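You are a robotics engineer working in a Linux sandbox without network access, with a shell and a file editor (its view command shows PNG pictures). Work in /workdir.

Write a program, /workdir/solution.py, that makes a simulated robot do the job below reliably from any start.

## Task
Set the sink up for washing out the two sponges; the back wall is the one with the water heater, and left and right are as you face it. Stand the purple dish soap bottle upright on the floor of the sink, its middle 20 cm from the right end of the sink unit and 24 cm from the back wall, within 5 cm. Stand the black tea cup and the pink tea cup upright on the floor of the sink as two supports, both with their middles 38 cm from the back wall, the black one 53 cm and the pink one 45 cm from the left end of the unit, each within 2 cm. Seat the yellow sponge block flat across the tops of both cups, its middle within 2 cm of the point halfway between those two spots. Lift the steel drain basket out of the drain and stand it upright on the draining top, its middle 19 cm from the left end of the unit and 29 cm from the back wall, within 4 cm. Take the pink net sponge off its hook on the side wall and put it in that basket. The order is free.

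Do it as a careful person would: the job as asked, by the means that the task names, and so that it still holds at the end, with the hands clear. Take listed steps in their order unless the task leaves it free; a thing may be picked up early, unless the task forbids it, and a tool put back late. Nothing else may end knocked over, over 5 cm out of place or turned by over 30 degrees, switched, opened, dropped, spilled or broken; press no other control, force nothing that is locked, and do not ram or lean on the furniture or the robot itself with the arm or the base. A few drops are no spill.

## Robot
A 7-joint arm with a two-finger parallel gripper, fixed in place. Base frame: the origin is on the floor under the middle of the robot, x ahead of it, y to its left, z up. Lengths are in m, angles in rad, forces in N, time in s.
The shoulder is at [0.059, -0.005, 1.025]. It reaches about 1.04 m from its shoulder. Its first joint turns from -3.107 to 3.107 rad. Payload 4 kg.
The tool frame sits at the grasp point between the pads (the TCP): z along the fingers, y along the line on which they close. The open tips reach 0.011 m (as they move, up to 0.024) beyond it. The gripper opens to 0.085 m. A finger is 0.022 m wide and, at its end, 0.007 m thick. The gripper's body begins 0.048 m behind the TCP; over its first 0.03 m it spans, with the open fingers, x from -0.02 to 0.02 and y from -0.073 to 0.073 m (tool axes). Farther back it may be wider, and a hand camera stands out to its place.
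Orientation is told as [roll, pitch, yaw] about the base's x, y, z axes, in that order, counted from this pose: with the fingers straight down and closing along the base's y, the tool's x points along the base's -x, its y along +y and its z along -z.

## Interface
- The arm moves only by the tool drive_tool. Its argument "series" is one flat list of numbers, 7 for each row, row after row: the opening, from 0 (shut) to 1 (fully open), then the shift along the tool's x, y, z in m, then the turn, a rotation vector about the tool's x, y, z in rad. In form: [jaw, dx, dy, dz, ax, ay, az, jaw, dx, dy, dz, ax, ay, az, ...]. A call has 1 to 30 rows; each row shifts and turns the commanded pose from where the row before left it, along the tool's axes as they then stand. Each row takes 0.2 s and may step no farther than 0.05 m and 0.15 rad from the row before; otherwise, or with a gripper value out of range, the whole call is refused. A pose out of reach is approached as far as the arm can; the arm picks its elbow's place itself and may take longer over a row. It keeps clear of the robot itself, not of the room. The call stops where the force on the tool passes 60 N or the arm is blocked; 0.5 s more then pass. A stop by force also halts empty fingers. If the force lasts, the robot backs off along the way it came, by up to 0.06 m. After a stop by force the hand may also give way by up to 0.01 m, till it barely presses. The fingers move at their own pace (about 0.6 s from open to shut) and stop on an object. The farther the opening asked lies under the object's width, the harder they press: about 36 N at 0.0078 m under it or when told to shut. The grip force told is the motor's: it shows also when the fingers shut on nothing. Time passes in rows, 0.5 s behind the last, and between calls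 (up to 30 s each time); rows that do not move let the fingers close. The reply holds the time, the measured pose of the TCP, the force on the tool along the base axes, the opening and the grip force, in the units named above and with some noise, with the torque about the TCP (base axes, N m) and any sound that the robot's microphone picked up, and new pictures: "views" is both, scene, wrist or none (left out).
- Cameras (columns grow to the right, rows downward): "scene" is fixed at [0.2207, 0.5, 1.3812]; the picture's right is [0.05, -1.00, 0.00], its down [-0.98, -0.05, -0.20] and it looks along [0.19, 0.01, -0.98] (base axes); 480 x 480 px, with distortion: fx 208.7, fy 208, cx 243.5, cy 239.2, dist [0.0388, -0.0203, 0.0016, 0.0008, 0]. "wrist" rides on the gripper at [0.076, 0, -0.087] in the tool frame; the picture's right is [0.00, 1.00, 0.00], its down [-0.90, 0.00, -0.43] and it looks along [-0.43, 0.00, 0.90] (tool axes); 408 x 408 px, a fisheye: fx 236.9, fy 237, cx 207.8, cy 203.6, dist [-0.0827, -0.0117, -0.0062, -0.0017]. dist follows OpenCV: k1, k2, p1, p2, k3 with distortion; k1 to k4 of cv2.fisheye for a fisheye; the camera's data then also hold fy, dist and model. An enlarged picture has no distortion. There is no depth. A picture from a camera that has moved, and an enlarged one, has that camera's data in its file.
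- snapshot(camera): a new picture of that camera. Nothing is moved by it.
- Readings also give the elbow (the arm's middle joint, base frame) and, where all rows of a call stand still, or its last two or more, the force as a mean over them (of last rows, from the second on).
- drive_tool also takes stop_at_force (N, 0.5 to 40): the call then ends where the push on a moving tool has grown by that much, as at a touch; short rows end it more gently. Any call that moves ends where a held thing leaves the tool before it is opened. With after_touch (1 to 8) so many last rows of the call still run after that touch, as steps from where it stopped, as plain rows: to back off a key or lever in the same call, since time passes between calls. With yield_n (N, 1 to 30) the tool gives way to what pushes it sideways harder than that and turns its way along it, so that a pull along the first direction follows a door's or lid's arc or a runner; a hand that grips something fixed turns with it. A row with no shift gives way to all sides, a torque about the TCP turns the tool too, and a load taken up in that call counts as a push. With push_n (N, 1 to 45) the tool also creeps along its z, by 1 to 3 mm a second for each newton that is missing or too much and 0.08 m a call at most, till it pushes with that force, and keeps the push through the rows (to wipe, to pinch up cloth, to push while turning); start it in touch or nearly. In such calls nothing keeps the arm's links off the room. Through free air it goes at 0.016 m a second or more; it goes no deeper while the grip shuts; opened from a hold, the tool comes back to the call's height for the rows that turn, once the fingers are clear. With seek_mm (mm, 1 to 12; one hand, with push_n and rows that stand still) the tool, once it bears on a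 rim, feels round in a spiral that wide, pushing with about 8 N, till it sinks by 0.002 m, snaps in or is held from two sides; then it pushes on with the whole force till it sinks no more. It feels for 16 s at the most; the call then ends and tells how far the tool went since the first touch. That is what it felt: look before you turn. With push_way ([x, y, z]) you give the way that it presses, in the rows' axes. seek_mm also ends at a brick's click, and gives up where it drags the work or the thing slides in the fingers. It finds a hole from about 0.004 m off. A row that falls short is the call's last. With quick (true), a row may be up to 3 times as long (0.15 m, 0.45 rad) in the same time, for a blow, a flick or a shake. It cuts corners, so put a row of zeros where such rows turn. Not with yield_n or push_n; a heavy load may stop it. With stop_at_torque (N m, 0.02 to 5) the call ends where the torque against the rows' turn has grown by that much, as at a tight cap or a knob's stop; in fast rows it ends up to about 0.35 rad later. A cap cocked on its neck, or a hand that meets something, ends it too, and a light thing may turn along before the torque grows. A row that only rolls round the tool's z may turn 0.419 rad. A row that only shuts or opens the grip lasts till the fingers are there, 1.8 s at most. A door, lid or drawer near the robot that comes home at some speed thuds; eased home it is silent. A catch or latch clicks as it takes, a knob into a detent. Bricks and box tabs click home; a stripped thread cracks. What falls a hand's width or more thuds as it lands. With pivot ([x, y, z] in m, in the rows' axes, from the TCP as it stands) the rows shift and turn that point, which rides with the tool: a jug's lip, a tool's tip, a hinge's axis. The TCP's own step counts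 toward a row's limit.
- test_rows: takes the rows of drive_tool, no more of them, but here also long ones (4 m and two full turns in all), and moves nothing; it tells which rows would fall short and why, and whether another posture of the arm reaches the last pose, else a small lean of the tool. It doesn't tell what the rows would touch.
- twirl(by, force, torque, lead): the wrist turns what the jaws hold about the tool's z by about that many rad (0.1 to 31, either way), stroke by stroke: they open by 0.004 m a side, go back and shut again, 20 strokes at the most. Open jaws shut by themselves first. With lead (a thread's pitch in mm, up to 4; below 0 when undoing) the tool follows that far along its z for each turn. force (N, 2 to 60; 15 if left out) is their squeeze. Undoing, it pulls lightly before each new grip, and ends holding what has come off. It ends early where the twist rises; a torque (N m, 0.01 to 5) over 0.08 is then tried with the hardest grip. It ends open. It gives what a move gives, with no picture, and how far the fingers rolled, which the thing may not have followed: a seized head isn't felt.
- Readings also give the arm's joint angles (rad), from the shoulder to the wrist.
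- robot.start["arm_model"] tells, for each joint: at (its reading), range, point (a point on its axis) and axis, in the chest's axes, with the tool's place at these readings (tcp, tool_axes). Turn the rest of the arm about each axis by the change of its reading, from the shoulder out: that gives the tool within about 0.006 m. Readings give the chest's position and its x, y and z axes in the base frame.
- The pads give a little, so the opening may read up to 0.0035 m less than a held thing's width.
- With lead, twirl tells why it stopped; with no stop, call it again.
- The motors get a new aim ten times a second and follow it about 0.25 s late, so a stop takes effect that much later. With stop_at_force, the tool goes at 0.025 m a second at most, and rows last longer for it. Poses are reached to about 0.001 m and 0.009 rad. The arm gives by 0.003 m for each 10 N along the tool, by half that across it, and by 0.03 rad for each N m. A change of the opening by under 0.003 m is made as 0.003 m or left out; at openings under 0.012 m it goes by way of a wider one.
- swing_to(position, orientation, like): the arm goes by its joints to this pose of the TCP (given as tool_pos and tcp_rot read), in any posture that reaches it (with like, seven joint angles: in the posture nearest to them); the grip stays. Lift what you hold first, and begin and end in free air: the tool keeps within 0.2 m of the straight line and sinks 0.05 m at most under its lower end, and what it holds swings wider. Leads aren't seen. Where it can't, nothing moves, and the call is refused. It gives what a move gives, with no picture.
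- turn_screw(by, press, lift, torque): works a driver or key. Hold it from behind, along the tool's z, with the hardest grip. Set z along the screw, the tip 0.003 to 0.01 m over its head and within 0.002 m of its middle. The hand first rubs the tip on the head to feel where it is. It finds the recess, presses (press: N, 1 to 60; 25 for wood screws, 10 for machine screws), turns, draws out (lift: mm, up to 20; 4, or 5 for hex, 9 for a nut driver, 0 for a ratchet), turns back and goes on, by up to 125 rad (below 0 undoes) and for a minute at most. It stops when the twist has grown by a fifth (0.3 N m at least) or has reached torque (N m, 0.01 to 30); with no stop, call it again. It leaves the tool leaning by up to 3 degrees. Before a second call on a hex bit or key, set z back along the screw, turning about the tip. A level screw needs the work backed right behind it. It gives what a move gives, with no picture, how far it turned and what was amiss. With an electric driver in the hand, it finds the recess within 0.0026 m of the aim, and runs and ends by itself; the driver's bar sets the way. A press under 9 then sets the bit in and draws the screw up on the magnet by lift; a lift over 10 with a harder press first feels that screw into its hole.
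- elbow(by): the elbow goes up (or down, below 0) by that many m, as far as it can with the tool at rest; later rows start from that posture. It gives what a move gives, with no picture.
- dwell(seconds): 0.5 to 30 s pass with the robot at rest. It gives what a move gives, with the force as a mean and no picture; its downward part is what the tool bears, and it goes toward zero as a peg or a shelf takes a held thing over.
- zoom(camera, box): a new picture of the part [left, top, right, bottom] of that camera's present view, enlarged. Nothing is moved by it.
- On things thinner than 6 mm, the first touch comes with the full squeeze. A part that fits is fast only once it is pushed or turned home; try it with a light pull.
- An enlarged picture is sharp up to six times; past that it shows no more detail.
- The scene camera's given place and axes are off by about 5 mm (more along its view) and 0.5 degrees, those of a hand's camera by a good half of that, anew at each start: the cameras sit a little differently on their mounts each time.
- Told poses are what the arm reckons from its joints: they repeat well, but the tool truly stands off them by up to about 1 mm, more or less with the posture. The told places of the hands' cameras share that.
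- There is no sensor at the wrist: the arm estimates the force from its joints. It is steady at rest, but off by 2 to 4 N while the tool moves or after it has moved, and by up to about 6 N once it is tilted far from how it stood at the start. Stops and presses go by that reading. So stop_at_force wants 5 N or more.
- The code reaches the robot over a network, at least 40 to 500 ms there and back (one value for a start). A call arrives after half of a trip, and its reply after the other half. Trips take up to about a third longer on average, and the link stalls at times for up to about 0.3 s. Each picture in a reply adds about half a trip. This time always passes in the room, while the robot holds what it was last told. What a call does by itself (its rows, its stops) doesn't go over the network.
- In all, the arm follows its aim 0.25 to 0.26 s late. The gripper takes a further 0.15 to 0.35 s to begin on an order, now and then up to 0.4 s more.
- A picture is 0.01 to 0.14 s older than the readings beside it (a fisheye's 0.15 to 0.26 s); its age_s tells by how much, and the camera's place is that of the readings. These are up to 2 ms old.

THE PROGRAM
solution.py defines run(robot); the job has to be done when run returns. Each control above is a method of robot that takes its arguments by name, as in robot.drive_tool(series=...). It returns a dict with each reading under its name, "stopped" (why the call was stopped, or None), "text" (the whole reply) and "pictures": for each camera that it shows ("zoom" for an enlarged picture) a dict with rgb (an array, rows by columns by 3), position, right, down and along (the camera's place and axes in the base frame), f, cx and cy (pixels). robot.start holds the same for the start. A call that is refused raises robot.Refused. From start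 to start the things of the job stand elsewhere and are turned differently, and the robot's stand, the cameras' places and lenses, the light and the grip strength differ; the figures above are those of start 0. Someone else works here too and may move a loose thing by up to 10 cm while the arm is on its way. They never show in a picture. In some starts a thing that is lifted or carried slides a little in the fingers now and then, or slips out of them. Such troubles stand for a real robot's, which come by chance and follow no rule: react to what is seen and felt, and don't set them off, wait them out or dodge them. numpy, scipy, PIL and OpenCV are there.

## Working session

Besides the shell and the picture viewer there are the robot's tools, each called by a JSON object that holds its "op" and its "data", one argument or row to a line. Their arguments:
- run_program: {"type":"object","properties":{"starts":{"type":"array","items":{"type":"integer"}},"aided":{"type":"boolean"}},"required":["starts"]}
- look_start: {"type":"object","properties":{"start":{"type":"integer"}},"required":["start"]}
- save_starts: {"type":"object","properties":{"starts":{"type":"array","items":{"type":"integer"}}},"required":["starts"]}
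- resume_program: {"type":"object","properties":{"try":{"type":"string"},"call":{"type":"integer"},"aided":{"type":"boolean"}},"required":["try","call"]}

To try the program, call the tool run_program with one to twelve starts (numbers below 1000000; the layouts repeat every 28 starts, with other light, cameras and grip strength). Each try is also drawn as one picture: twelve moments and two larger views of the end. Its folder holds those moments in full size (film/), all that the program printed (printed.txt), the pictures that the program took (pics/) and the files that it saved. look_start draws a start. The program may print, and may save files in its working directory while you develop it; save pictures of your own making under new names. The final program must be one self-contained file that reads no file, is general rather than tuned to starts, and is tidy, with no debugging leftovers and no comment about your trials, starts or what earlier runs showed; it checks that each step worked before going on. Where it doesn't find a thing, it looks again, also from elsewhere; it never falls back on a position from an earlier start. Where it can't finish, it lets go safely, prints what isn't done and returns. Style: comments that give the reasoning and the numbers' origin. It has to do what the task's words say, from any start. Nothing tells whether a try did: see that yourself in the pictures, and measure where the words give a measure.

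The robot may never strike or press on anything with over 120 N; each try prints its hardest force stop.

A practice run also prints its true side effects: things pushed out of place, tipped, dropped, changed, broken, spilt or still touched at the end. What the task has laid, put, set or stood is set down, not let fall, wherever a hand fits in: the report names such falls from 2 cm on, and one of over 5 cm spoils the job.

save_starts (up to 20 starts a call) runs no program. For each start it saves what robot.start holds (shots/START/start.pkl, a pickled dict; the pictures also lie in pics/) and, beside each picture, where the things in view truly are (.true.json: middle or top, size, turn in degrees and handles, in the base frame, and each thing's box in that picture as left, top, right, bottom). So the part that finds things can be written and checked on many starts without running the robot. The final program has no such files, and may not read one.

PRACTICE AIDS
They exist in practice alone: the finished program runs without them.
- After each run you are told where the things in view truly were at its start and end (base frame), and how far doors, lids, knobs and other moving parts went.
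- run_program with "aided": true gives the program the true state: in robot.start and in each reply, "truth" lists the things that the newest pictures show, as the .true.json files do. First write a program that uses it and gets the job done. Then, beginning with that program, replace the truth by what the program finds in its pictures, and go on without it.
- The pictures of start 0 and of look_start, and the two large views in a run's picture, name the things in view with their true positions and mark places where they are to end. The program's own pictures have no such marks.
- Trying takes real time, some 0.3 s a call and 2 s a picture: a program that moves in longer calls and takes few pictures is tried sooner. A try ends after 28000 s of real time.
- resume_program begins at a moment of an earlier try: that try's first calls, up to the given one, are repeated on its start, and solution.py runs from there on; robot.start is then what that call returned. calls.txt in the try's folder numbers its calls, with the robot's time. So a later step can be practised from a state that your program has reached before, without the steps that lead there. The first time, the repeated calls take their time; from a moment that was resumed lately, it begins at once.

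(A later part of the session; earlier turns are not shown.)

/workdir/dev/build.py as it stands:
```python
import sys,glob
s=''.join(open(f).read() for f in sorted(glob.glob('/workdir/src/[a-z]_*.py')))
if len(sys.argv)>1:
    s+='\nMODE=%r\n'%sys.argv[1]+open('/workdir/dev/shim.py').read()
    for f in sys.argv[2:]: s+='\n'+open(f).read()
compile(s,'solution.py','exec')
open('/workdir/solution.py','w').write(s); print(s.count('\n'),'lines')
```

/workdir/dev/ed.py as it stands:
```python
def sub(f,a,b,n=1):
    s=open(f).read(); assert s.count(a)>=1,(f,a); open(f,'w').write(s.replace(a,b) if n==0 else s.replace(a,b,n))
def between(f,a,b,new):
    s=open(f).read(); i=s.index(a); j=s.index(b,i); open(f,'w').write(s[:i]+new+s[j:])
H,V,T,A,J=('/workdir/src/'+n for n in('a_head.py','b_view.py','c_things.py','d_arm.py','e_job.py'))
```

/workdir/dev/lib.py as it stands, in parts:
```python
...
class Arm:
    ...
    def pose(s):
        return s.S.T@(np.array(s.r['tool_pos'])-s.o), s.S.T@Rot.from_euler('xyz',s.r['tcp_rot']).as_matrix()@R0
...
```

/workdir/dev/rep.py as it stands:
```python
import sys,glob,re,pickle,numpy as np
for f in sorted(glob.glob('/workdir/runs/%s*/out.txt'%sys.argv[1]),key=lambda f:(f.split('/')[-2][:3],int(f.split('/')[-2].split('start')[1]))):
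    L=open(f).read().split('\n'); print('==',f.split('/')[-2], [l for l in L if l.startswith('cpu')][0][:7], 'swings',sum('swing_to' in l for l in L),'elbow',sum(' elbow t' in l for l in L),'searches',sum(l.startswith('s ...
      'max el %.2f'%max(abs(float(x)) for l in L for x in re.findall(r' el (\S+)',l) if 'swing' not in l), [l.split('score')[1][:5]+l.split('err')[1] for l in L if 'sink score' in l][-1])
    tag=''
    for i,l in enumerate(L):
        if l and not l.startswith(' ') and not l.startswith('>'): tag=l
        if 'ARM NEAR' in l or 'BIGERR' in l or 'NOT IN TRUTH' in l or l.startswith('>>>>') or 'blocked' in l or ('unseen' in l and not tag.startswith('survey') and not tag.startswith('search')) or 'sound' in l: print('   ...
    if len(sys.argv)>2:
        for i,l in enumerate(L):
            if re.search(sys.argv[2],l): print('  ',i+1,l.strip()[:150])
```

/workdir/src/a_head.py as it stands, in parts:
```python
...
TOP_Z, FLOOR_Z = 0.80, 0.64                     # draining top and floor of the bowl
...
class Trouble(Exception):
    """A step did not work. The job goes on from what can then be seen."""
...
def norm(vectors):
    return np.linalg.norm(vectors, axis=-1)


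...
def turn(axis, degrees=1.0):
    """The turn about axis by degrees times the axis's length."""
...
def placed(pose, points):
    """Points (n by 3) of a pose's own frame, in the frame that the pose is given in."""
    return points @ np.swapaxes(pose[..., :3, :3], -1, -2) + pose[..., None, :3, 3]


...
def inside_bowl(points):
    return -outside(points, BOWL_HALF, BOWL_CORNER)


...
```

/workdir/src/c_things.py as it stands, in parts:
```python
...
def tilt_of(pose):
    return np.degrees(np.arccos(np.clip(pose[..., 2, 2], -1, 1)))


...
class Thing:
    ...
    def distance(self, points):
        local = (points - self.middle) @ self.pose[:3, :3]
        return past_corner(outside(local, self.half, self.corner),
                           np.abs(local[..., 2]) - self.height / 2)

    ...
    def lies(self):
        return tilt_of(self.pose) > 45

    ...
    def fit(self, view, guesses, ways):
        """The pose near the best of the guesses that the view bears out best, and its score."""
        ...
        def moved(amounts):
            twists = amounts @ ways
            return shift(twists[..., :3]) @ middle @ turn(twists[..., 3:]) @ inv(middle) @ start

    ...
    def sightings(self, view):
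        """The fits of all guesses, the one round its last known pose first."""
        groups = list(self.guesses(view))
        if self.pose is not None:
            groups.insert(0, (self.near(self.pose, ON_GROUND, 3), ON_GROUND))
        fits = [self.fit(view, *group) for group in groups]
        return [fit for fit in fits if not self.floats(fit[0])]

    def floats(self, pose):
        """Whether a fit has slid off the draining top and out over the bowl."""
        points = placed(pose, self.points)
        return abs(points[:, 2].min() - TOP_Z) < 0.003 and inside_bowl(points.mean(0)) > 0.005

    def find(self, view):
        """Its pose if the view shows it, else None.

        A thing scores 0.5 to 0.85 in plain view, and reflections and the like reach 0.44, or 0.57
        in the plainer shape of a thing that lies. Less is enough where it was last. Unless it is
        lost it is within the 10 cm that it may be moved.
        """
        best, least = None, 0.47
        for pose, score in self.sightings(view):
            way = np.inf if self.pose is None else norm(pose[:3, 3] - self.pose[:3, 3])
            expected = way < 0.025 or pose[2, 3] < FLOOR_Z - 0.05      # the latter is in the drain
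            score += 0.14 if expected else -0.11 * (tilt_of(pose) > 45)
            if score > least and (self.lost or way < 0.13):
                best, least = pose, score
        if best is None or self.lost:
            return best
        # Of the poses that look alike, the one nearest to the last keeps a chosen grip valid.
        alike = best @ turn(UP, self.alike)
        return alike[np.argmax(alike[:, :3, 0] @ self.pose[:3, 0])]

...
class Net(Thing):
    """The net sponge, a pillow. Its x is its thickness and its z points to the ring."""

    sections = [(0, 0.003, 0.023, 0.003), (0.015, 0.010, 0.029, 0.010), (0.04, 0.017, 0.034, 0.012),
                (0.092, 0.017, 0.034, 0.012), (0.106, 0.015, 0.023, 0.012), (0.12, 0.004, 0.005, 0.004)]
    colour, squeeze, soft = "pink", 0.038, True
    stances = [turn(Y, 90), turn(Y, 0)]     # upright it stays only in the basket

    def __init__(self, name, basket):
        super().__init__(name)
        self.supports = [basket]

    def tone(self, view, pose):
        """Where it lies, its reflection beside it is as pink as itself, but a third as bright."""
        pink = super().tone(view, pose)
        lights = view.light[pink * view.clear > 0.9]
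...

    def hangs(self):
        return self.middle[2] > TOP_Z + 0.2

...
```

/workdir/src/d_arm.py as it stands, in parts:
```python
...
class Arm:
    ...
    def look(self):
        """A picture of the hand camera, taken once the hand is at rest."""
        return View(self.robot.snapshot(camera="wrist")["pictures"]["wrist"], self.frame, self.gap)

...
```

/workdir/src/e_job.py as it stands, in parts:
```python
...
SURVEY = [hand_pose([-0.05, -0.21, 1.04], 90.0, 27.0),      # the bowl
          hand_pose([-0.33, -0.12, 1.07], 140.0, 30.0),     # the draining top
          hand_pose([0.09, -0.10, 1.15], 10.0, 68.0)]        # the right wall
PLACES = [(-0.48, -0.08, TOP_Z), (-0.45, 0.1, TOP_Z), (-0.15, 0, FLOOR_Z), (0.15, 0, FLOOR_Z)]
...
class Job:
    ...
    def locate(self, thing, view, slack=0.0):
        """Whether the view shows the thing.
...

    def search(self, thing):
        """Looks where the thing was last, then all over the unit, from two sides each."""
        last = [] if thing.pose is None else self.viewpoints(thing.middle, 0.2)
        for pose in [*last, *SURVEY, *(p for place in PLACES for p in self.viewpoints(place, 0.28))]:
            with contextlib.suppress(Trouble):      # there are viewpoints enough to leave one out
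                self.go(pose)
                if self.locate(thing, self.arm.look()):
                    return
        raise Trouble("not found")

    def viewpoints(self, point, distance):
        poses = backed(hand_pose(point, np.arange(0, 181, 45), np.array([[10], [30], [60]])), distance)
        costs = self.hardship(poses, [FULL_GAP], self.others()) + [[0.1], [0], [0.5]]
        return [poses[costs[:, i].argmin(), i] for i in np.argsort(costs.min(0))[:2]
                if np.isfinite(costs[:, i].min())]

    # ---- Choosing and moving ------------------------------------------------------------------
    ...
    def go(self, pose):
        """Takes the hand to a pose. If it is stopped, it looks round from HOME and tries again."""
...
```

View /workdir/dev/m.png

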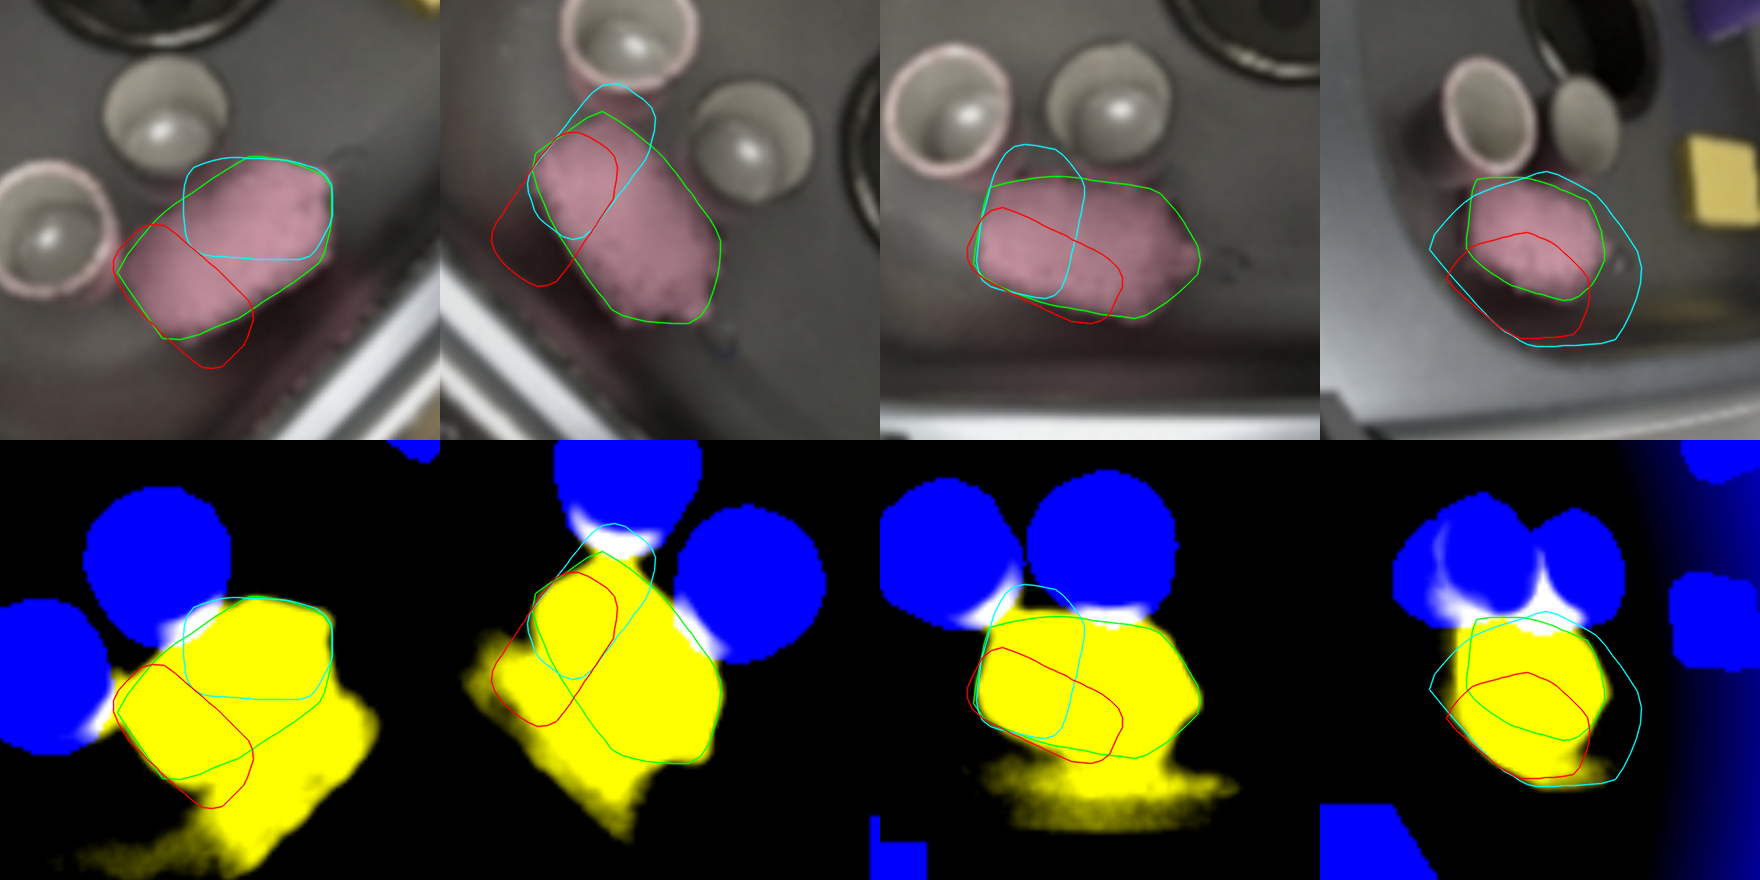

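```bash
cd /workdir; python - <<'E'
exec(open('/workdir/dev/ed.py').read())
sub(T,'''        return [fit for fit in fits if not self.floats(fit[0])]

    def floats(self, pose):
        """Whether a fit has slid off the draining top and out over the bowl."""
        points = placed(pose, self.points)
        return abs(points[:, 2].min() - TOP_Z) < 0.003 and inside_bowl(points.mean(0)) > 0.005
''','''        return [(pose, score) for pose, score in fits if self.possible(pose)]

    def possible(self, pose):
        """A fit may have slid off the draining top and out over the bowl."""
        points = placed(pose, self.points)
        return abs(points[:, 2].min() - TOP_Z) > 0.003 or inside_bowl(points.mean(0)) < 0.005
''')
sub(T,"    stances = [turn(Y, 90), turn(Y, 0)]     # upright it stays only in the basket\n","    stances = [turn(Y, 90), turn(Y, 0)]\n")
sub(T,'''    def hangs(self):
''','''    def possible(self, pose):
        """It stays upright only on its hook or in the basket."""
        if tilt_of(pose) > 45:
            return super().possible(pose)
        foot, basket = pose[:3, 3], self.supports[0]
        return foot[2] > TOP_Z + 0.14 or (basket.pose is not None and basket.distance(foot) < 0.005)

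    def hangs(self):
''')
E
python dev/t_lie.py | cut -c1-170; python dev/t_find.py cup,bottle,basket,yellow 2>&1 | tail -32 | cut -c1-170
```

```text
021_start28 10 pink cup dist 0.30 0.3s 0.77 tilt 86 off 8 ang 4 | 0.31 tilt 0 off 384 ang 87 | 0.31 tilt 0 off 384 ang 87
021_start28 11 pink cup dist 0.30 0.3s 0.79 tilt 86 off 9 ang 2 | 0.32 tilt 0 off 375 ang 87 | 0.31 tilt 0 off 389 ang 87
021_start28 12 pink cup dist 0.38 0.3s 0.76 tilt 86 off 9 ang 1 | 0.24 tilt 0 off 422 ang 87 | 0.22 tilt 0 off 332 ang 87
021_start28 13 pink cup dist 0.38 0.4s 0.81 tilt 86 off 9 ang 1 | 0.29 tilt 0 off 410 ang 87 | 0.20 tilt 0 off 336 ang 87
021_start28 20 black cup dist 0.30 0.3s 0.36 tilt 86 off 16 ang 79 | 0.31 tilt 86 off 150 ang 8 | 0.28 tilt 86 off 215 ang 90
021_start28 21 black cup dist 0.30 0.3s 0.80 tilt 86 off 6 ang 1 | 0.45 tilt 86 off 159 ang 6 | 0.43 tilt 86 off 162 ang 6
021_start28 22 black cup dist 0.38 0.5s 0.75 tilt 86 off 8 ang 1 | 0.48 tilt 86 off 304 ang 51 | 0.42 tilt 86 off 299 ang 52
021_start28 23 black cup dist 0.38 0.5s 0.79 tilt 86 off 7 ang 1 | 0.57 tilt 86 off 317 ang 128 | 0.35 tilt 86 off 118 ang 6
021_start28 30 pink cup dist 0.30 0.4s 0.54 tilt 86 off 6 ang 171 | 0.25 tilt 86 off 159 ang 4 | 0.25 tilt 0 off 215 ang 87
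021_start28 30 soap bottle dist 0.30 0.1s 0.83 tilt 90 off 1 ang 0 | 0.47 tilt 0 off 81 ang 90 | 0.47 tilt 0 off 81 ang 90
021_start28 31 pink cup dist 0.29 0.4s 0.69 tilt 86 off 7 ang 1 | 0.33 tilt 0 off 385 ang 87 | 0.31 tilt 0 off 386 ang 87
021_start28 31 black cup dist 0.54 0.5s 0.66 tilt 86 off 6 ang 1 | 0.55 tilt 86 off 340 ang 2 | 0.48 tilt 86 off 436 ang 172
021_start28 31 soap bottle dist 0.30 0.1s 0.81 tilt 90 off 3 ang 1 | 0.39 tilt 90 off 15 ang 0 | 0.27 tilt 0 off 76 ang 90
021_start28 32 pink cup dist 0.36 0.4s 0.67 tilt 86 off 6 ang 1 | 0.20 tilt 0 off 305 ang 87 | 0.16 tilt 0 off 243 ang 87
021_start28 32 soap bottle dist 0.38 0.1s 0.80 tilt 90 off 0 ang 0 | 0.40 tilt 0 off 81 ang 90 | 0.40 tilt 0 off 81 ang 90
021_start28 33 pink cup dist 0.35 0.3s 0.74 tilt 86 off 7 ang 2 | 0.36 tilt 86 off 135 ang 173 | 0.33 tilt 0 off 396 ang 87
021_start28 33 black cup dist 0.60 0.5s 0.71 tilt 86 off 6 ang 1 | 0.54 tilt 86 off 343 ang 3 | 0.40 tilt 86 off 348 ang 173
021_start28 33 soap bottle dist 0.38 0.1s 0.82 tilt 90 off 3 ang 1 | 0.38 tilt 90 off 13 ang 0 | 0.26 tilt 0 off 80 ang 90
021_start28 34 black cup dist 0.52 0.5s 0.68 tilt 86 off 7 ang 1 | 0.39 tilt 86 off 241 ang 173 | 0.32 tilt 86 off 342 ang 168
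021_start28 35 pink cup dist 0.36 0.3s 0.66 tilt 86 off 8 ang 2 | 0.31 tilt 0 off 338 ang 87 | 0.18 tilt 0 off 233 ang 87
021_start28 35 soap bottle dist 0.40 0.1s 0.78 tilt 90 off 1 ang 0 | 0.40 tilt 90 off 9 ang 1 | 0.30 tilt 0 off 81 ang 90
021_start29 10 pink cup dist 0.30 0.3s 0.74 tilt 86 off 10 ang 1 | 0.21 tilt 86 off 313 ang 50 | 0.16 tilt 86 off 154 ang 51
021_start29 11 pink cup dist 0.30 0.3s 0.33 tilt 86 off 5 ang 49 | 0.22 tilt 86 off 162 ang 6 | 0.15 tilt 86 off 166 ang 50
015 39 net sponge dist 0.50 0.1s 0.67 tilt 90 off 13 ang 2
015 40 net sponge dist 0.50 0.1s 0.68 tilt 90 off 21 ang 2
015 41 net sponge dist 0.50 0.1s 0.65 tilt 90 off 18 ang 1
015 42 net sponge dist 0.58 0.1s 0.60 tilt 90 off 24 ang 174 | 0.20 tilt 90 off 193 ang 13
015 45 net sponge dist 0.63 0.1s 0.68 tilt 90 off 9 ang 4
LOW 013_start20 45 black cup 0.28 seen 0.38
LOW 013_start25 45 black cup 0.27 seen 0.35
black cup     close_in3 n=14 0.57/0.68 bias [-1  1  0  0] max [5 4 0 0] rival 0.57 margin 0.04 t 0.3
black cup     close_in4 n=22 0.51/0.75 bias [-1  1  0  0] max [6 5 0 0] rival 0.60 margin 0.03 t 0.3
black cup     close_in5 n=22 0.52/0.79 bias [-1  1  0  0] max [4 5 0 0] rival 0.65 margin -0.07 t 0.4
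black cup     move      n=18 0.49/0.72 bias [-1  1  0  0] max [5 5 0 0] rival 0.60 margin -0.11 t 0.3
black cup     survey0   n=18 0.55/0.63 bias [-1  0  0  0] max [6 5 0 0] rival 0.44 margin 0.14 t 0.7
black cup     surveyE   n= 5 0.27/0.37 bias [-2  6  0  0] max [4 9 0 0] rival 0.66 margin -0.37 t 1.6
drain basket  close_in4 n=22 0.49/0.64 bias [ 1  0  0 -1] max [6 4 0 2] rival 0.13 margin 0.49 t 0.1
drain basket  close_in5 n=32 0.40/0.73 bias [1 0 0 0] max [7 4 0 4] rival 0.22 margin 0.20 t 0.1
drain basket  move      n= 7 0.75/0.83 bias [2 2 0 0] max [5 5 0 3] rival 0.39 margin 0.36 t 0.2
drain basket  survey0   n=18 0.43/0.61 bias [0 4 0 0] max [5 7 0 2] rival 0.40 margin 0.15 t 0.5
drain basket  surveyE   n= 5 0.62/0.67 bias [-3  1  0 -1] max [5 5 0 8] rival 0.38 margin 0.25 t 0.5
pink cup      close_in3 n=17 0.53/0.65 bias [-1  1  0  0] max [3 5 0 0] rival 0.47 margin 0.10 t 0.4
pink cup      close_in4 n=19 0.66/0.74 bias [-1  1  0  0] max [4 4 0 0] rival 0.52 margin 0.15 t 0.4
pink cup      close_in5 n=19 0.71/0.79 bias [-1  1  0  0] max [4 4 0 0] rival 0.39 margin 0.33 t 0.4
pink cup      move      n=18 0.73/0.78 bias [-1  1  0  0] max [4 4 0 0] rival 0.33 margin 0.45 t 0.3
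pink cup      survey0   n=18 0.67/0.73 bias [-2  2  0  0] max [5 5 0 0] rival 0.39 margin 0.35 t 0.8
pink cup      surveyE   n= 5 0.44/0.48 bias [-1  3  0  0] max [6 5 0 0] rival 0.42 margin 0.06 t 1.2
soap bottle   close_in5 n=18 0.39/0.50 bias [-1  2  0 -1] max [3 8 0 6] rival 0.37 margin 0.10 t 0.2
soap bottle   close_in6 n=29 0.43/0.64 bias [-1  2  0  0] max [5 7 0 4] rival 0.35 margin 0.15 t 0.2
soap bottle   close_in7 n= 7 0.65/0.67 bias [-2  2  0  0] max [4 5 0 3] rival 0.37 margin 0.28 t 0.1
soap bottle   move      n=18 0.58/0.67 bias [-1  3  0 -1] max [5 8 0 5] rival 0.37 margin 0.30 t 0.1
soap bottle   survey0   n=18 0.60/0.71 bias [-4  2  0  4] max [19  9  0 20] rival 0.17 margin 0.50 t 0.1
soap bottle   surveyE   n= 5 0.67/0.69 bias [-1  4  0 -2] max [3 7 0 6] rival 0.43 margin 0.26 t 0.3
yellow sponge close_in3 n= 9 0.60/0.73 bias [-3  1  0  0] max [6 4 0 1] rival 0.00 margin 0.60 t 0.0
yellow sponge close_in4 n=12 0.73/0.85 bias [-2  1  0  0] max [6 4 0 2] rival 0.35 margin 0.52 t 0.0
yellow sponge move      n= 7 0.74/0.82 bias [-3  1  0  0] max [6 5 0 2] rival 0.49 margin 0.27 t 0.1
yellow sponge survey0   n=18 0.66/0.71 bias [-1  3  0 -1] max [6 5 0 4] rival 0.34 margin 0.37 t 0.1
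yellow sponge surveyE   n= 5 0.68/0.71 bias [3 4 0 0] max [4 7 0 1] rival 0.43 margin 0.28 t 0.1
black cup false: [(0.66, '20', 45, [0.13, -0.06, 0.67]), (0.6, '18', 23, [-0.1, -0.17, 0.67]), (0.59, '13', 18, [-0.49, -0.18, 0.83]), (0.59, '20', 23, [-0.1, -0.17, 0.67
```

```bash
cd /workdir; python - <<'E'
exec(open('/workdir/dev/ed.py').read())
between(J,'    def search(self, thing):','    def viewpoints(','''    def search(self, thing):
        """Looks where the thing was last, then all over the unit, from two sides each. A dark
        patch in the steel can pass for a thing that lies, but not in two views at one place."""
        last, lying = thing.pose, []
        first = [] if last is None else self.viewpoints(thing.middle, 0.2)
        for pose in [*first, *SURVEY, *(p for place in PLACES for p in self.viewpoints(place, 0.28))]:
            with contextlib.suppress(Trouble):      # there are viewpoints enough to leave one out
                self.go(pose)
                if self.locate(thing, self.arm.look()):
                    if not thing.lies() or any(norm(thing.middle - seen) < 0.02 for seen in lying):
                        return
                    lying.append(thing.middle)
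                    thing.pose, thing.lost = last, True
        raise Trouble("not found")

''')
sub(T,'''and reflections and the like reach 0.44, or 0.57
        in the plainer shape of a thing that lies. Less is enough where it was last. Unless it is
        lost it is within the 10 cm that it may be moved.''','''and reflections and the like reach 0.44, and more
        in the plainer shape of a thing that lies. Less is enough where it was last. Unless it is
        lost it is within the 10 cm that it may be moved.''')
E
cat dev/ed.py; grep -n "def viewpoints" -B3 src/e_job.py; python dev/build.py log
```

```text
def sub(f,a,b,n=1):
    s=open(f).read(); assert s.count(a)>=1,(f,a); open(f,'w').write(s.replace(a,b) if n==0 else s.replace(a,b,n))
def between(f,a,b,new):
    s=open(f).read(); i=s.index(a); j=s.index(b,i); open(f,'w').write(s[:i]+new+s[j:])
H,V,T,A,J=('/workdir/src/'+n for n in('a_head.py','b_view.py','c_things.py','d_arm.py','e_job.py'))
132-                    thing.pose, thing.lost = last, True
133-        raise Trouble("not found")
134-
135:    def viewpoints(self, point, distance):
1549 lines
```

{"op": "run_program", "data": {
  "starts": [30,31,32,33],
  "aided": true
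}}

```text
start 30: the program ran to its end; ended at 1271 s after 595 calls; force stops 0; side effects: none; picture: runs/024_start30/film.png
truly, at the start (base frame, m): dish soap bottle middle [0.136, 0.646, 0.894], turned -36.0 degrees; sink bowl top [0.485, 0.279, 0.64], turned -45.0 degrees; tea cup middle [0.035, 0.573, 0.839], turned -45.0 degrees; tea cup middle [0.116, 0.505, 0.839], turned 2.0 degrees; kitchen sponge middle [0.516, 0.134, 0.655]; drain basket middle [0.52, 0.311, 0.588], turned -25.0 degrees; draining top top [0.127, 0.58, 0.8], turned -45.0 degrees; net sponge middle [0.662, -0.005, 1.163], turned -40.0 degrees; heater outlet hose middle [0.483, 0.453, 0.988], turned to 0.0 degrees (shut 0.0, open 40.0); heater ignition button middle [0.451, 0.522, 1.093], slid to -0.0 (shut 0.0, open 0.005); heater temperature dial middle [0.462, 0.533, 1.093], turned to 100.0 degrees (shut 0.0, open 200.0); cold tap spout middle [0.676, 0.344, 0.922], turned to 0.0 degrees (shut 0.0, open 100.0); heater water valve middle [0.655, 0.47, 1.049], turned to 180.0 degrees (shut 0.0, open 180.0); cold tap handle middle [0.693, 0.431, 1.042], turned to 0.0 degrees (shut 0.0, open 150.0); heater capacity slider middle [0.459, 0.576, 1.018], slid to 0.032 (shut 0.0, open 0.032)
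truly, at the end (base frame, m): dish soap bottle middle [0.65, 0.215, 0.734], turned -33.0 degrees; sink bowl top [0.485, 0.279, 0.64], turned -45.0 degrees; tea cup middle [0.371, 0.299, 0.679], turned 143.0 degrees; tea cup middle [0.394, 0.431, 0.679], turned -43.0 degrees; kitchen sponge middle [0.516, 0.134, 0.655]; drain basket middle [0.195, 0.603, 0.838], turned 16.0 degrees; draining top top [0.127, 0.58, 0.8], turned -45.0 degrees; net sponge middle [0.208, 0.572, 0.877], turned 105.0 degrees; heater outlet lever middle [0.513, 0.338, 0.94], turned to 0.0 degrees (shut 0.0, open 70.0); heater outlet hose middle [0.483, 0.453, 0.988], turned to 0.0 degrees (shut 0.0, open 40.0); heater ignition button middle [0.451, 0.522, 1.093], slid to -0.0 (shut 0.0, open 0.005); heater temperature dial middle [0.462, 0.533, 1.093], turned to 100.0 degrees (shut 0.0, open 200.0); heater water valve middle [0.655, 0.47, 1.049], turned to 180.0 degrees (shut 0.0, open 180.0); cold tap spout middle [0.676, 0.344, 0.922], turned to 0.0 degrees (shut 0.0, open 100.0)
truly, parts that move: heater outlet hose turns from 0 (shut) to 40 (open) degrees: 0 at the start, 0 to 0 on the way, 0 at the end; heater ignition button slides from 0 (shut) to 5 (open) mm: -0 at the start, -0 to -0 on the way, -0 at the end; heater temperature dial turns from 0 (shut) to 200 (open) degrees: 100 at the start, 100 to 100 on the way, 100 at the end; cold tap spout turns from 0 (shut) to 100 (open) degrees: 0 at the start, 0 to 0 on the way, 0 at the end; heater water valve turns from 0 (shut) to 180 (open) degrees: 180 at the start, 180 to 180 on the way, 180 at the end; cold tap handle turns from 0 (shut) to 150 (open) degrees: 0 at the start, 0 to 0 on the way, 0 at the end; heater capacity slider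 slides from 0 (shut) to 32 (open) mm: 32 at the start, 32 to 32 on the way, 32 at the end; heater outlet lever turns from 0 (shut) to 70 (open) degrees: 0 at the start, 0 to 0 on the way, 0 at the end
black cup: it slipped out of the fingers
black cup: it did not come up well, so it is gripped anew
black cup: it slipped out of the fingers
black cup: could not get the fingers round it
black cup: could not get the fingers round it
pink cup: no room for the hand
pink cup: no room for the hand
pink cup: no room for the hand
pink cup: no room for the hand
pink cup: no room for the hand
black cup: no room for the hand
black cup: no room for the hand
black cup: no room for the hand
black cup: no room for the hand
black cup: no room for the hand
pink cup: no room for the hand
pink cup: no room for the hand
pink cup: no room for the hand
pink cup: no room for the hand
pink cup: no room for the hand
black cup: no room for the hand
Not done: pink cup, yellow sponge

start 31: the program ran to its end; ended at 355 s after 168 calls; force stops 0; side effects: none; picture: runs/024_start31/film.png
truly, at the start (base frame, m): dish soap bottle middle [0.138, 0.751, 0.894], turned 101.0 degrees; sink bowl top [0.556, 0.35, 0.64], turned -45.0 degrees; tea cup middle [0.072, 0.68, 0.839], turned 38.0 degrees; tea cup middle [0.231, 0.565, 0.839], turned 129.0 degrees; kitchen sponge middle [0.587, 0.205, 0.655]; drain basket middle [0.591, 0.382, 0.588], turned -25.0 degrees; draining top top [0.198, 0.651, 0.8], turned -45.0 degrees; net sponge middle [0.733, 0.066, 1.163], turned -40.0 degrees; heater outlet lever middle [0.584, 0.409, 0.94], turned to 0.0 degrees (shut 0.0, open 70.0)
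truly, at the end (base frame, m): dish soap bottle middle [0.717, 0.289, 0.734], turned 59.0 degrees; sink bowl top [0.556, 0.35, 0.64], turned -45.0 degrees; tea cup middle [0.432, 0.371, 0.679], turned 47.0 degrees; tea cup middle [0.375, 0.428, 0.679], turned 132.0 degrees; kitchen sponge middle [0.409, 0.394, 0.733]; drain basket middle [0.257, 0.678, 0.838], turned 19.0 degrees; draining top top [0.198, 0.651, 0.8], turned -45.0 degrees; net sponge middle [0.269, 0.644, 0.877], turned 116.0 degrees; heater outlet lever middle [0.584, 0.409, 0.94], turned to 0.0 degrees (shut 0.0, open 70.0); heater outlet hose middle [0.553, 0.523, 0.988], turned to 0.0 degrees (shut 0.0, open 40.0); heater ignition button middle [0.522, 0.593, 1.093], slid to -0.0 (shut 0.0, open 0.005); heater temperature dial middle [0.532, 0.604, 1.093], turned to 100.0 degrees (shut 0.0, open 200.0); heater water valve middle [0.725, 0.541, 1.049], turned to 180.0 degrees (shut 0.0, open 180.0)
truly, parts that move: heater outlet lever turns from 0 (shut) to 70 (open) degrees: 0 at the start, 0 to 0 on the way, 0 at the end; heater outlet hose turns from 0 (shut) to 40 (open) degrees: 0 at the start, 0 to 0 on the way, 0 at the end; heater ignition button slides from 0 (shut) to 5 (open) mm: -0 at the start, -0 to -0 on the way, -0 at the end; heater temperature dial turns from 0 (shut) to 200 (open) degrees: 100 at the start, 100 to 100 on the way, 100 at the end; cold tap spout turns from 0 (shut) to 100 (open) degrees: 0 at the start, 0 to 0 on the way, 0 at the end; heater battery drawer slides from 0 (shut) to 85 (open) mm: 0 at the start, 0 to 0 on the way, 0 at the end; spare gas cock turns from 0 (shut) to 90 (open) degrees: 0 at the start, 0 to 0 on the way, 0 at the end; heater gas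 cock turns from 0 (shut) to 90 (open) degrees: 90 at the start, 90 to 90 on the way, 90 at the end
All is in place.

start 32: the program ran to its end; ended at 314 s after 169 calls; force stops 0; side effects: none; picture: runs/024_start32/film.png
truly, at the start (base frame, m): dish soap bottle middle [0.141, 0.66, 0.894], turned -36.0 degrees; sink bowl top [0.52, 0.314, 0.64], turned -45.0 degrees; tea cup middle [0.089, 0.6, 0.839], turned 117.0 degrees; tea cup middle [0.177, 0.53, 0.839], turned -45.0 degrees; kitchen sponge middle [0.551, 0.17, 0.655]; drain basket middle [0.556, 0.347, 0.588], turned -25.0 degrees; draining top top [0.162, 0.615, 0.8], turned -45.0 degrees; net sponge middle [0.697, 0.031, 1.163], turned -40.0 degrees; heater outlet lever middle [0.549, 0.374, 0.94], turned to 0.0 degrees (shut 0.0, open 70.0); heater outlet hose middle [0.518, 0.488, 0.988], turned to 0.0 degrees (shut 0.0, open 40.0); cold tap spout middle [0.711, 0.38, 0.922], turned to 0.0 degrees (shut 0.0, open 100.0); heater ignition button middle [0.486, 0.557, 1.093], slid to -0.0 (shut 0.0, open 0.005); cold tap handle middle [0.728, 0.467, 1.042], turned to 0.0 degrees (shut 0.0, open 150.0)
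truly, at the end (base frame, m): dish soap bottle middle [0.681, 0.256, 0.734], turned -29.0 degrees; sink bowl top [0.52, 0.314, 0.64], turned -45.0 degrees; tea cup middle [0.397, 0.338, 0.679], turned 111.0 degrees; tea cup middle [0.338, 0.397, 0.679], turned -44.0 degrees; kitchen sponge middle [0.367, 0.366, 0.733]; drain basket middle [0.217, 0.642, 0.838], turned 17.0 degrees; draining top top [0.162, 0.615, 0.8], turned -45.0 degrees; net sponge middle [0.231, 0.61, 0.876], turned 111.0 degrees; heater outlet lever middle [0.549, 0.374, 0.94], turned to 0.0 degrees (shut 0.0, open 70.0); heater outlet hose middle [0.518, 0.488, 0.988], turned to 0.0 degrees (shut 0.0, open 40.0); heater ignition button middle [0.486, 0.557, 1.093], slid to -0.0 (shut 0.0, open 0.005); heater temperature dial middle [0.497, 0.568, 1.093], turned to 100.0 degrees (shut 0.0, open 200.0); heater water valve middle [0.69, 0.505, 1.049], turned to 180.0 degrees (shut 0.0, open 180.0)
truly, parts that move: heater outlet lever turns from 0 (shut) to 70 (open) degrees: 0 at the start, 0 to 0 on the way, 0 at the end; heater outlet hose turns from 0 (shut) to 40 (open) degrees: 0 at the start, 0 to 0 on the way, 0 at the end; cold tap spout turns from 0 (shut) to 100 (open) degrees: 0 at the start, 0 to 0 on the way, 0 at the end; heater ignition button slides from 0 (shut) to 5 (open) mm: -0 at the start, -0 to -0 on the way, -0 at the end; cold tap handle turns from 0 (shut) to 150 (open) degrees: 0 at the start, 0 to 0 on the way, 0 at the end; heater temperature dial turns from 0 (shut) to 200 (open) degrees: 100 at the start, 100 to 100 on the way, 100 at the end; heater water valve turns from 0 (shut) to 180 (open) degrees: 180 at the start, 180 to 180 on the way, 180 at the end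; heater battery drawer slides from 0 (shut) to 85 (open) mm: 0 at the start, 0 to 0 on the way, 0 at the end
All is in place.

start 33: the program ran to its end; ended at 374 s after 178 calls; force stops 0; side effects: none; picture: runs/024_start33/film.png
truly, at the start (base frame, m): dish soap bottle middle [0.202, 0.677, 0.894], turned 89.0 degrees; sink bowl top [0.556, 0.279, 0.64], turned -45.0 degrees; tea cup middle [0.126, 0.538, 0.839], turned 116.0 degrees; tea cup middle [0.23, 0.485, 0.839], turned 126.0 degrees; kitchen sponge middle [0.587, 0.135, 0.655]; drain basket middle [0.591, 0.311, 0.588], turned -25.0 degrees; draining top top [0.198, 0.58, 0.8], turned -45.0 degrees; net sponge middle [0.733, -0.005, 1.163], turned -40.0 degrees; heater outlet hose middle [0.553, 0.453, 0.988], turned to 0.0 degrees (shut 0.0, open 40.0); cold tap spout middle [0.746, 0.344, 0.922], turned to 0.0 degrees (shut 0.0, open 100.0); heater ignition button middle [0.522, 0.522, 1.093], slid to -0.0 (shut 0.0, open 0.005); heater temperature dial middle [0.532, 0.533, 1.093], turned to 100.0 degrees (shut 0.0, open 200.0); cold tap handle middle [0.764, 0.432, 1.042], turned to 0.0 degrees (shut 0.0, open 150.0)
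truly, at the end (base frame, m): dish soap bottle middle [0.709, 0.221, 0.734], turned 60.0 degrees; sink bowl top [0.556, 0.279, 0.64], turned -45.0 degrees; tea cup middle [0.429, 0.305, 0.679], turned 119.0 degrees; tea cup middle [0.372, 0.363, 0.679], turned 127.0 degrees; kitchen sponge middle [0.399, 0.336, 0.733]; drain basket middle [0.248, 0.612, 0.838], turned 17.0 degrees; draining top top [0.198, 0.58, 0.8], turned -45.0 degrees; net sponge middle [0.262, 0.58, 0.876], turned 107.0 degrees; heater outlet lever middle [0.584, 0.338, 0.94], turned to 0.0 degrees (shut 0.0, open 70.0); heater outlet hose middle [0.553, 0.453, 0.988], turned to 0.0 degrees (shut 0.0, open 40.0); heater ignition button middle [0.522, 0.522, 1.093], slid to -0.0 (shut 0.0, open 0.005); heater temperature dial middle [0.532, 0.533, 1.093], turned to 100.0 degrees (shut 0.0, open 200.0); heater water valve middle [0.725, 0.47, 1.049], turned to 180.0 degrees (shut 0.0, open 180.0)
truly, parts that move: heater outlet hose turns from 0 (shut) to 40 (open) degrees: 0 at the start, 0 to 0 on the way, 0 at the end; cold tap spout turns from 0 (shut) to 100 (open) degrees: 0 at the start, 0 to 0 on the way, 0 at the end; heater ignition button slides from 0 (shut) to 5 (open) mm: -0 at the start, -0 to -0 on the way, -0 at the end; heater temperature dial turns from 0 (shut) to 200 (open) degrees: 100 at the start, 100 to 100 on the way, 100 at the end; cold tap handle turns from 0 (shut) to 150 (open) degrees: 0 at the start, 0 to 0 on the way, 0 at the end; heater outlet lever turns from 0 (shut) to 70 (open) degrees: 0 at the start, 0 to 0 on the way, 0 at the end; heater battery drawer slides from 0 (shut) to 85 (open) mm: 0 at the start, 0 to 0 on the way, 0 at the end; spare gas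 cock turns from 0 (shut) to 90 (open) degrees: 0 at the start, 0 to 0 on the way, 0 at the end
All is in place.
```

```bash
cd /workdir; python dev/rep.py 024 | grep -v "no room" | cut -c1-170 | head -70; grep -n "^move\|^>>>>\|^search\|^put_aside\|^survey" runs/024_start30/out.txt | head -50 | tr '\n' ';' | cut -c1-2500
```

```text
== 024_start30 cpu 90. swings 1 elbow 61 searches 24 close_ins 29 max el 0.20  0.72 [6. 5.]
   142 carry black cup | >>>> black cup: it slipped out of the fingers
   173 let_go black cup | >>>> black cup: it did not come up well, so it is gripped anew
   203 carry black cup | >>>> black cup: it slipped out of the fingers
   224 search black cup | at black cup [-0.073  0.09   0.667] 71.0 tilt 86 scores [0.18] [0.66 0.45 0.43] err [ 77. 159.  27.] 0 BIGERR
   254 close_in pink cup | at pink cup [-0.196 -0.083  0.64 ] 15.0 tilt 0 scores [0.38] [0.38 0.22 0.13] err [20. 16. 15.] 0 BIGERR
   259 close_in pink cup | at pink cup [-0.194 -0.094  0.64 ] 15.0 tilt 0 scores [0.34] [0.3  0.19 0.16] err [22.  5. 15.] 0 BIGERR
   270 close_in pink cup | ARM NEAR 0.046 elbow [ 0.01 -0.21  1.3 ] wrist [-0.04 -0.01  1.06]
   276 close_in pink cup | ARM NEAR 0.035 elbow [-0.01 -0.18  1.27] wrist [-0.08 -0.01  1.02]
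   278 close_in pink cup | unseen pink cup scores [0.31] [0.31 0.24 0.11]
   280 close_in pink cup | ARM NEAR 0.045 elbow [ 0.01 -0.21  1.3 ] wrist [-0.05 -0.01  1.06]
   295 search pink cup | at pink cup [-0.202 -0.08   0.64 ] -3.0 tilt 0 scores [0.32] [0.38 0.38 0.36] err [13. 19. 15.] 0 BIGERR
   303 close_in pink cup | unseen pink cup scores [0.3] [0.29 0.17 0.07]
   325 search pink cup | ARM NEAR 0.057 elbow [-0.01 -0.21  1.31] wrist [-0.04 -0.02  1.06]
   331 close_in pink cup | ARM NEAR 0.043 elbow [-0.02 -0.18  1.28] wrist [-0.07 -0.02  1.02]
   333 close_in pink cup | unseen pink cup scores [0.31] [0.31 0.15 0.03]
   335 close_in pink cup | ARM NEAR 0.058 elbow [-0.01 -0.21  1.31] wrist [-0.04 -0.02  1.06]
   356 search pink cup | >>>> black cup: could not get the fingers round it
   376 close_in pink cup | ARM NEAR 0.059 elbow [-0.03 -0.19  1.29] wrist [-0.06 -0.04  1.02]
   378 close_in pink cup | unseen pink cup scores [0.31] [0.31 0.17 0.06]
   393 search pink cup | at pink cup [-0.202 -0.08   0.64 ] -11.0 tilt 0 scores [0.33] [0.35 0.35 0.35] err [13. 19. 15.] 0 BIGERR
   402 close_in pink cup | unseen pink cup scores [0.32] [0.33 0.19 0.14]
   418 search pink cup | at pink cup [-0.202 -0.08   0.64 ] -20.0 tilt 0 scores [0.37] [0.37 0.37 0.34] err [14. 19. 15.] 0 BIGERR
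   426 close_in pink cup | unseen pink cup scores [0.31] [0.31 0.18 0.12]
   441 search pink cup | at pink cup [-0.202 -0.081  0.64 ] 0.0 tilt 0 scores [0.34] [0.35 0.34 0.33] err [13. 18. 15.] 0 BIGERR
   449 close_in pink cup | unseen pink cup scores [0.28] [0.28 0.17 0.08]
   464 search pink cup | at pink cup [-0.204 -0.082  0.64 ] -23.0 tilt 0 scores [0.33] [0.37 0.35 0.29] err [12. 17. 15.] 0 BIGERR
   465 search pink cup | >>>> black cup: could not get the fingers round it
   557 survey  | at black cup [-0.202 -0.055  0.667] -16.0 tilt 86 scores [0.28] [0.69 0.43 0.36] err [-51.  14.  27.] 0 BIGERR
   568 close_in black cup | at black cup [-0.21  -0.06   0.667] -11.0 tilt 86 scores [0.72] [0.72 0.49 0.23] err [ 6. 39. 42.] 0 BIGERR
   572 close_in black cup | at black cup [-0.212 -0.063  0.667] -11.0 tilt 86 scores [0.59] [0.44 0.24 0.18] err [ 4. 36. 42.] 0 BIGERR
   625 close_in pink cup | at black cup [-0.212 -0.063  0.667] -11.0 tilt 86 scores [0.55] [0.52 0.35 0.26] err [ 4. 36. 42.] 0 BIGERR
   629 close_in pink cup | at black cup [-0.212 -0.063  0.667] -11.0 tilt 86 scores [0.53] [0.52 0.28 0.23] err [ 4. 36. 42.] 0 BIGERR
   633 close_in pink cup | at black cup [-0.212 -0.063  0.667] -11.0 tilt 86 scores [0.52] [0.52 0.32 0.22] err [ 4. 36. 42.] 0 BIGERR
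   665 close_in black cup | at black cup [-0.206 -0.063  0.667] -10.0 tilt 86 scores [0.66] [0.59 0.17 0.16] err [ 4. 38. 40.] 0 BIGERR
   668 close_in black cup | at black cup [-0.206 -0.063  0.667] -10.0 tilt 86 scores [0.63] [0.33 0.27 0.15] err [ 4. 38. 40.] 0 BIGERR
   671 close_in black cup | at black cup [-0.209 -0.069  0.667] -10.0 tilt 86 scores [0.59] [0.48 0.25 0.06] err [ 1. 32. 40.] 0 BIGERR
   683 search black cup | at black cup [-0.202 -0.06   0.667] -6.0 tilt 86 scores [0.62] [0.58 0.55 0.55] err [ 8. 40. 40.] 0 BIGERR
   691 search black cup | at black cup [-0.208 -0.06   0.667] -8.0 tilt 86 scores [0.68] [0.68 0.63 0.54] err [ 2. 40. 40.] 0 BIGERR
   698 close_in black cup | at black cup [-0.206 -0.064  0.667] -9.0 tilt 86 scores [0.64] [0.48 0.22 0.22] err [ 4. 37. 40.] 0 BIGERR
   701 close_in black cup | at black cup [-0.206 -0.063  0.667] -9.0 tilt 86 scores [0.63] [0.33 0.19 0.11] err [ 4. 38. 40.] 0 BIGERR
   704 close_in black cup | at black cup [-0.209 -0.068  0.667] -8.0 tilt 86 scores [0.62] [0.46 0.04 0.04] err [ 2. 32. 40.] 0 BIGERR
   714 search black cup | at black cup [-0.198 -0.062  0.667] -10.0 tilt 86 scores [0.63] [0.57 0.54 0.54] err [12. 38. 40.] 0 BIGERR
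   721 search black cup | at black cup [-0.207 -0.061  0.667] -10.0 tilt 86 scores [0.67] [0.67 0.61 0.54] err [ 3. 40. 40.] 0 BIGERR
   728 close_in black cup | at black cup [-0.205 -0.06   0.667] -9.0 tilt 86 scores [0.65] [0.35 0.22 0.21] err [ 5. 41. 40.] 0 BIGERR
   731 close_in black cup | at black cup [-0.207 -0.064  0.667] -8.0 tilt 86 scores [0.64] [0.34 0.22 0.17] err [ 3. 37. 40.] 0 BIGERR
   734 close_in black cup | at black cup [-0.206 -0.07   0.667] -11.0 tilt 86 scores [0.6] [0.49 0.04 0.01] err [ 4. 31. 40.] 0 BIGERR
   744 search black cup | at black cup [-0.201 -0.062  0.667] -8.0 tilt 86 scores [0.64] [0.58 0.55 0.49] err [ 9. 39. 40.] 0 BIGERR
   752 search black cup | at black cup [-0.208 -0.06   0.667] -8.0 tilt 86 scores [0.68] [0.68 0.6  0.52] err [ 2. 41. 40.] 0 BIGERR
   759 close_in black cup | at black cup [-0.205 -0.064  0.667] -9.0 tilt 86 scores [0.64] [0.34 0.34 0.21] err [ 5. 37. 40.] 0 BIGERR
   762 close_in black cup | at black cup [-0.209 -0.068  0.667] -8.0 tilt 86 scores [0.67] [0.32 0.18 0.1 ] err [ 2. 33. 40.] 0 BIGERR
   772 search black cup | at black cup [-0.2   -0.062  0.667] -9.0 tilt 86 scores [0.63] [0.61 0.57 0.55] err [10. 39. 40.] 0 BIGERR
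   780 search black cup | at black cup [-0.208 -0.06   0.667] -8.0 tilt 86 scores [0.68] [0.68 0.6  0.53] err [ 3. 40. 40.] 0 BIGERR
   787 close_in black cup | at black cup [-0.205 -0.064  0.667] -10.0 tilt 86 scores [0.63] [0.48 0.27 0.21] err [ 5. 36. 40.] 0 BIGERR
   790 close_in black cup | at black cup [-0.206 -0.064  0.667] -9.0 tilt 86 scores [0.63] [0.31 0.2  0.1 ] err [ 4. 37. 40.] 0 BIGERR
   793 close_in black cup | at black cup [-0.205 -0.045  0.667] -9.0 tilt 86 scores [0.57] [0.57 0.07 0.04] err [ 5. 56. 40.] 0 BIGERR
   802 close_in black cup | at black cup [-0.201 -0.056  0.667] -12.0 tilt 86 scores [0.61] [0.53 0.38 0.26] err [ 9. 45. 40.] 0 BIGERR
   815 close_in black cup | at black cup [-0.205 -0.061  0.667] -9.0 tilt 86 scores [0.7] [0.7  0.24 0.24] err [ 5. 40. 40.] 0 BIGERR
   818 close_in black cup | at black cup [-0.209 -0.068  0.667] -8.0 tilt 86 scores [0.63] [0.34 0.32 0.17] err [ 1. 33. 40.] 0 BIGERR
   828 survey  | at black cup [-0.198 -0.056  0.667] -13.0 tilt 86 scores [0.73] [0.73 0.45 0.44] err [12. 45. 40.] 0 BIGERR
   839 close_in black cup | at black cup [-0.206 -0.06   0.667] -8.0 tilt 86 scores [0.72] [0.72 0.36 0.19] err [ 4. 41. 40.] 0 BIGERR
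   842 close_in black cup | at black cup [-0.206 -0.065  0.667] -9.0 tilt 86 scores [0.64] [0.33 0.15 0.15] err [ 4. 36. 40.] 0 BIGERR
   845 close_in black cup | at black cup [-0.208 -0.068  0.667] -9.0 tilt 86 scores [0.6] [0.54 0.03 0.03] err [ 2. 33. 40.] 0 BIGERR
   889 search black cup | at black cup [-0.199 -0.062  0.667] -10.0 tilt 86 scores [0.64] [0.58 0.54 0.52] err [11. 38. 40.] 0 BIGERR
   896 search black cup | at black cup [-0.208 -0.06   0.667] -8.0 tilt 86 scores [0.68] [0.68 0.59 0.54] err [ 2. 40. 40.] 0 BIGERR
   903 close_in black cup | at black cup [-0.205 -0.064  0.667] -9.0 tilt 86 scores [0.64] [0.48 0.27 0.21] err [ 5. 37. 40.] 0 BIGERR
   906 close_in black cup | at black cup [-0.205 -0.065  0.667] -10.0 tilt 86 scores [0.63] [0.34 0.19 0.08] err [ 5. 36. 40.] 0 BIGERR
   909 close_in black cup | at black cup [-0.207 -0.067  0.667] -10.0 tilt 86 scores [0.58] [0.54 0.04 0.04] err [ 3. 34. 40.] 0 BIGERR
   920 carry black cup | ARM NEAR 0.039 elbow [ 0.02 -0.2   1.29] wrist [-0.03 -0.02  1.04]
   922 carry black cup | ARM NEAR 0.043 elbow [ 0.11 -0.15  1.09] wrist [-0.07 -0.12  0.84]
8:survey ;28:move soap bottle;72:move pink cup;118:move black cup;142:>>>> black cup: it slipped out of the fingers;143:search black cup;147:move black cup;173:>>>> black cup: it did not come up well, so it is gripped anew;174:search black cup;178:move black cup;203:>>>> black cup: it slipped out of the fingers;204:search black cup;248:move pink cup;281:search pink cup;305:search pink cup;336:search pink cup;356:>>>> black cup: could not get the fingers round it;357:search black cup;362:move pink cup;380:search pink cup;404:search pink cup;428:search pink cup;451:search pink cup;465:>>>> black cup: could not get the fingers round it;466:move drain basket;507:move net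 sponge;552:survey ;562:move black cup;574:>>>> pink cup: no room for the hand;575:search pink cup;588:move black cup;590:>>>> pink cup: no room for the hand;591:search pink cup;595:move black cup;597:>>>> pink cup: no room for the hand;598:search pink cup;602:move black cup;604:>>>> pink cup: no room for the hand;605:search pink cup;609:move black cup;611:>>>> pink cup: no room for the hand;612:move pink cup;656:move black cup;673:>>>> black cup: no room for the hand;674:search black cup;692:move black cup;706:>>>> black cup: no room for the hand;707:search black cup;722:move black cup;736:>>>> black cup: no room for the hand;
```

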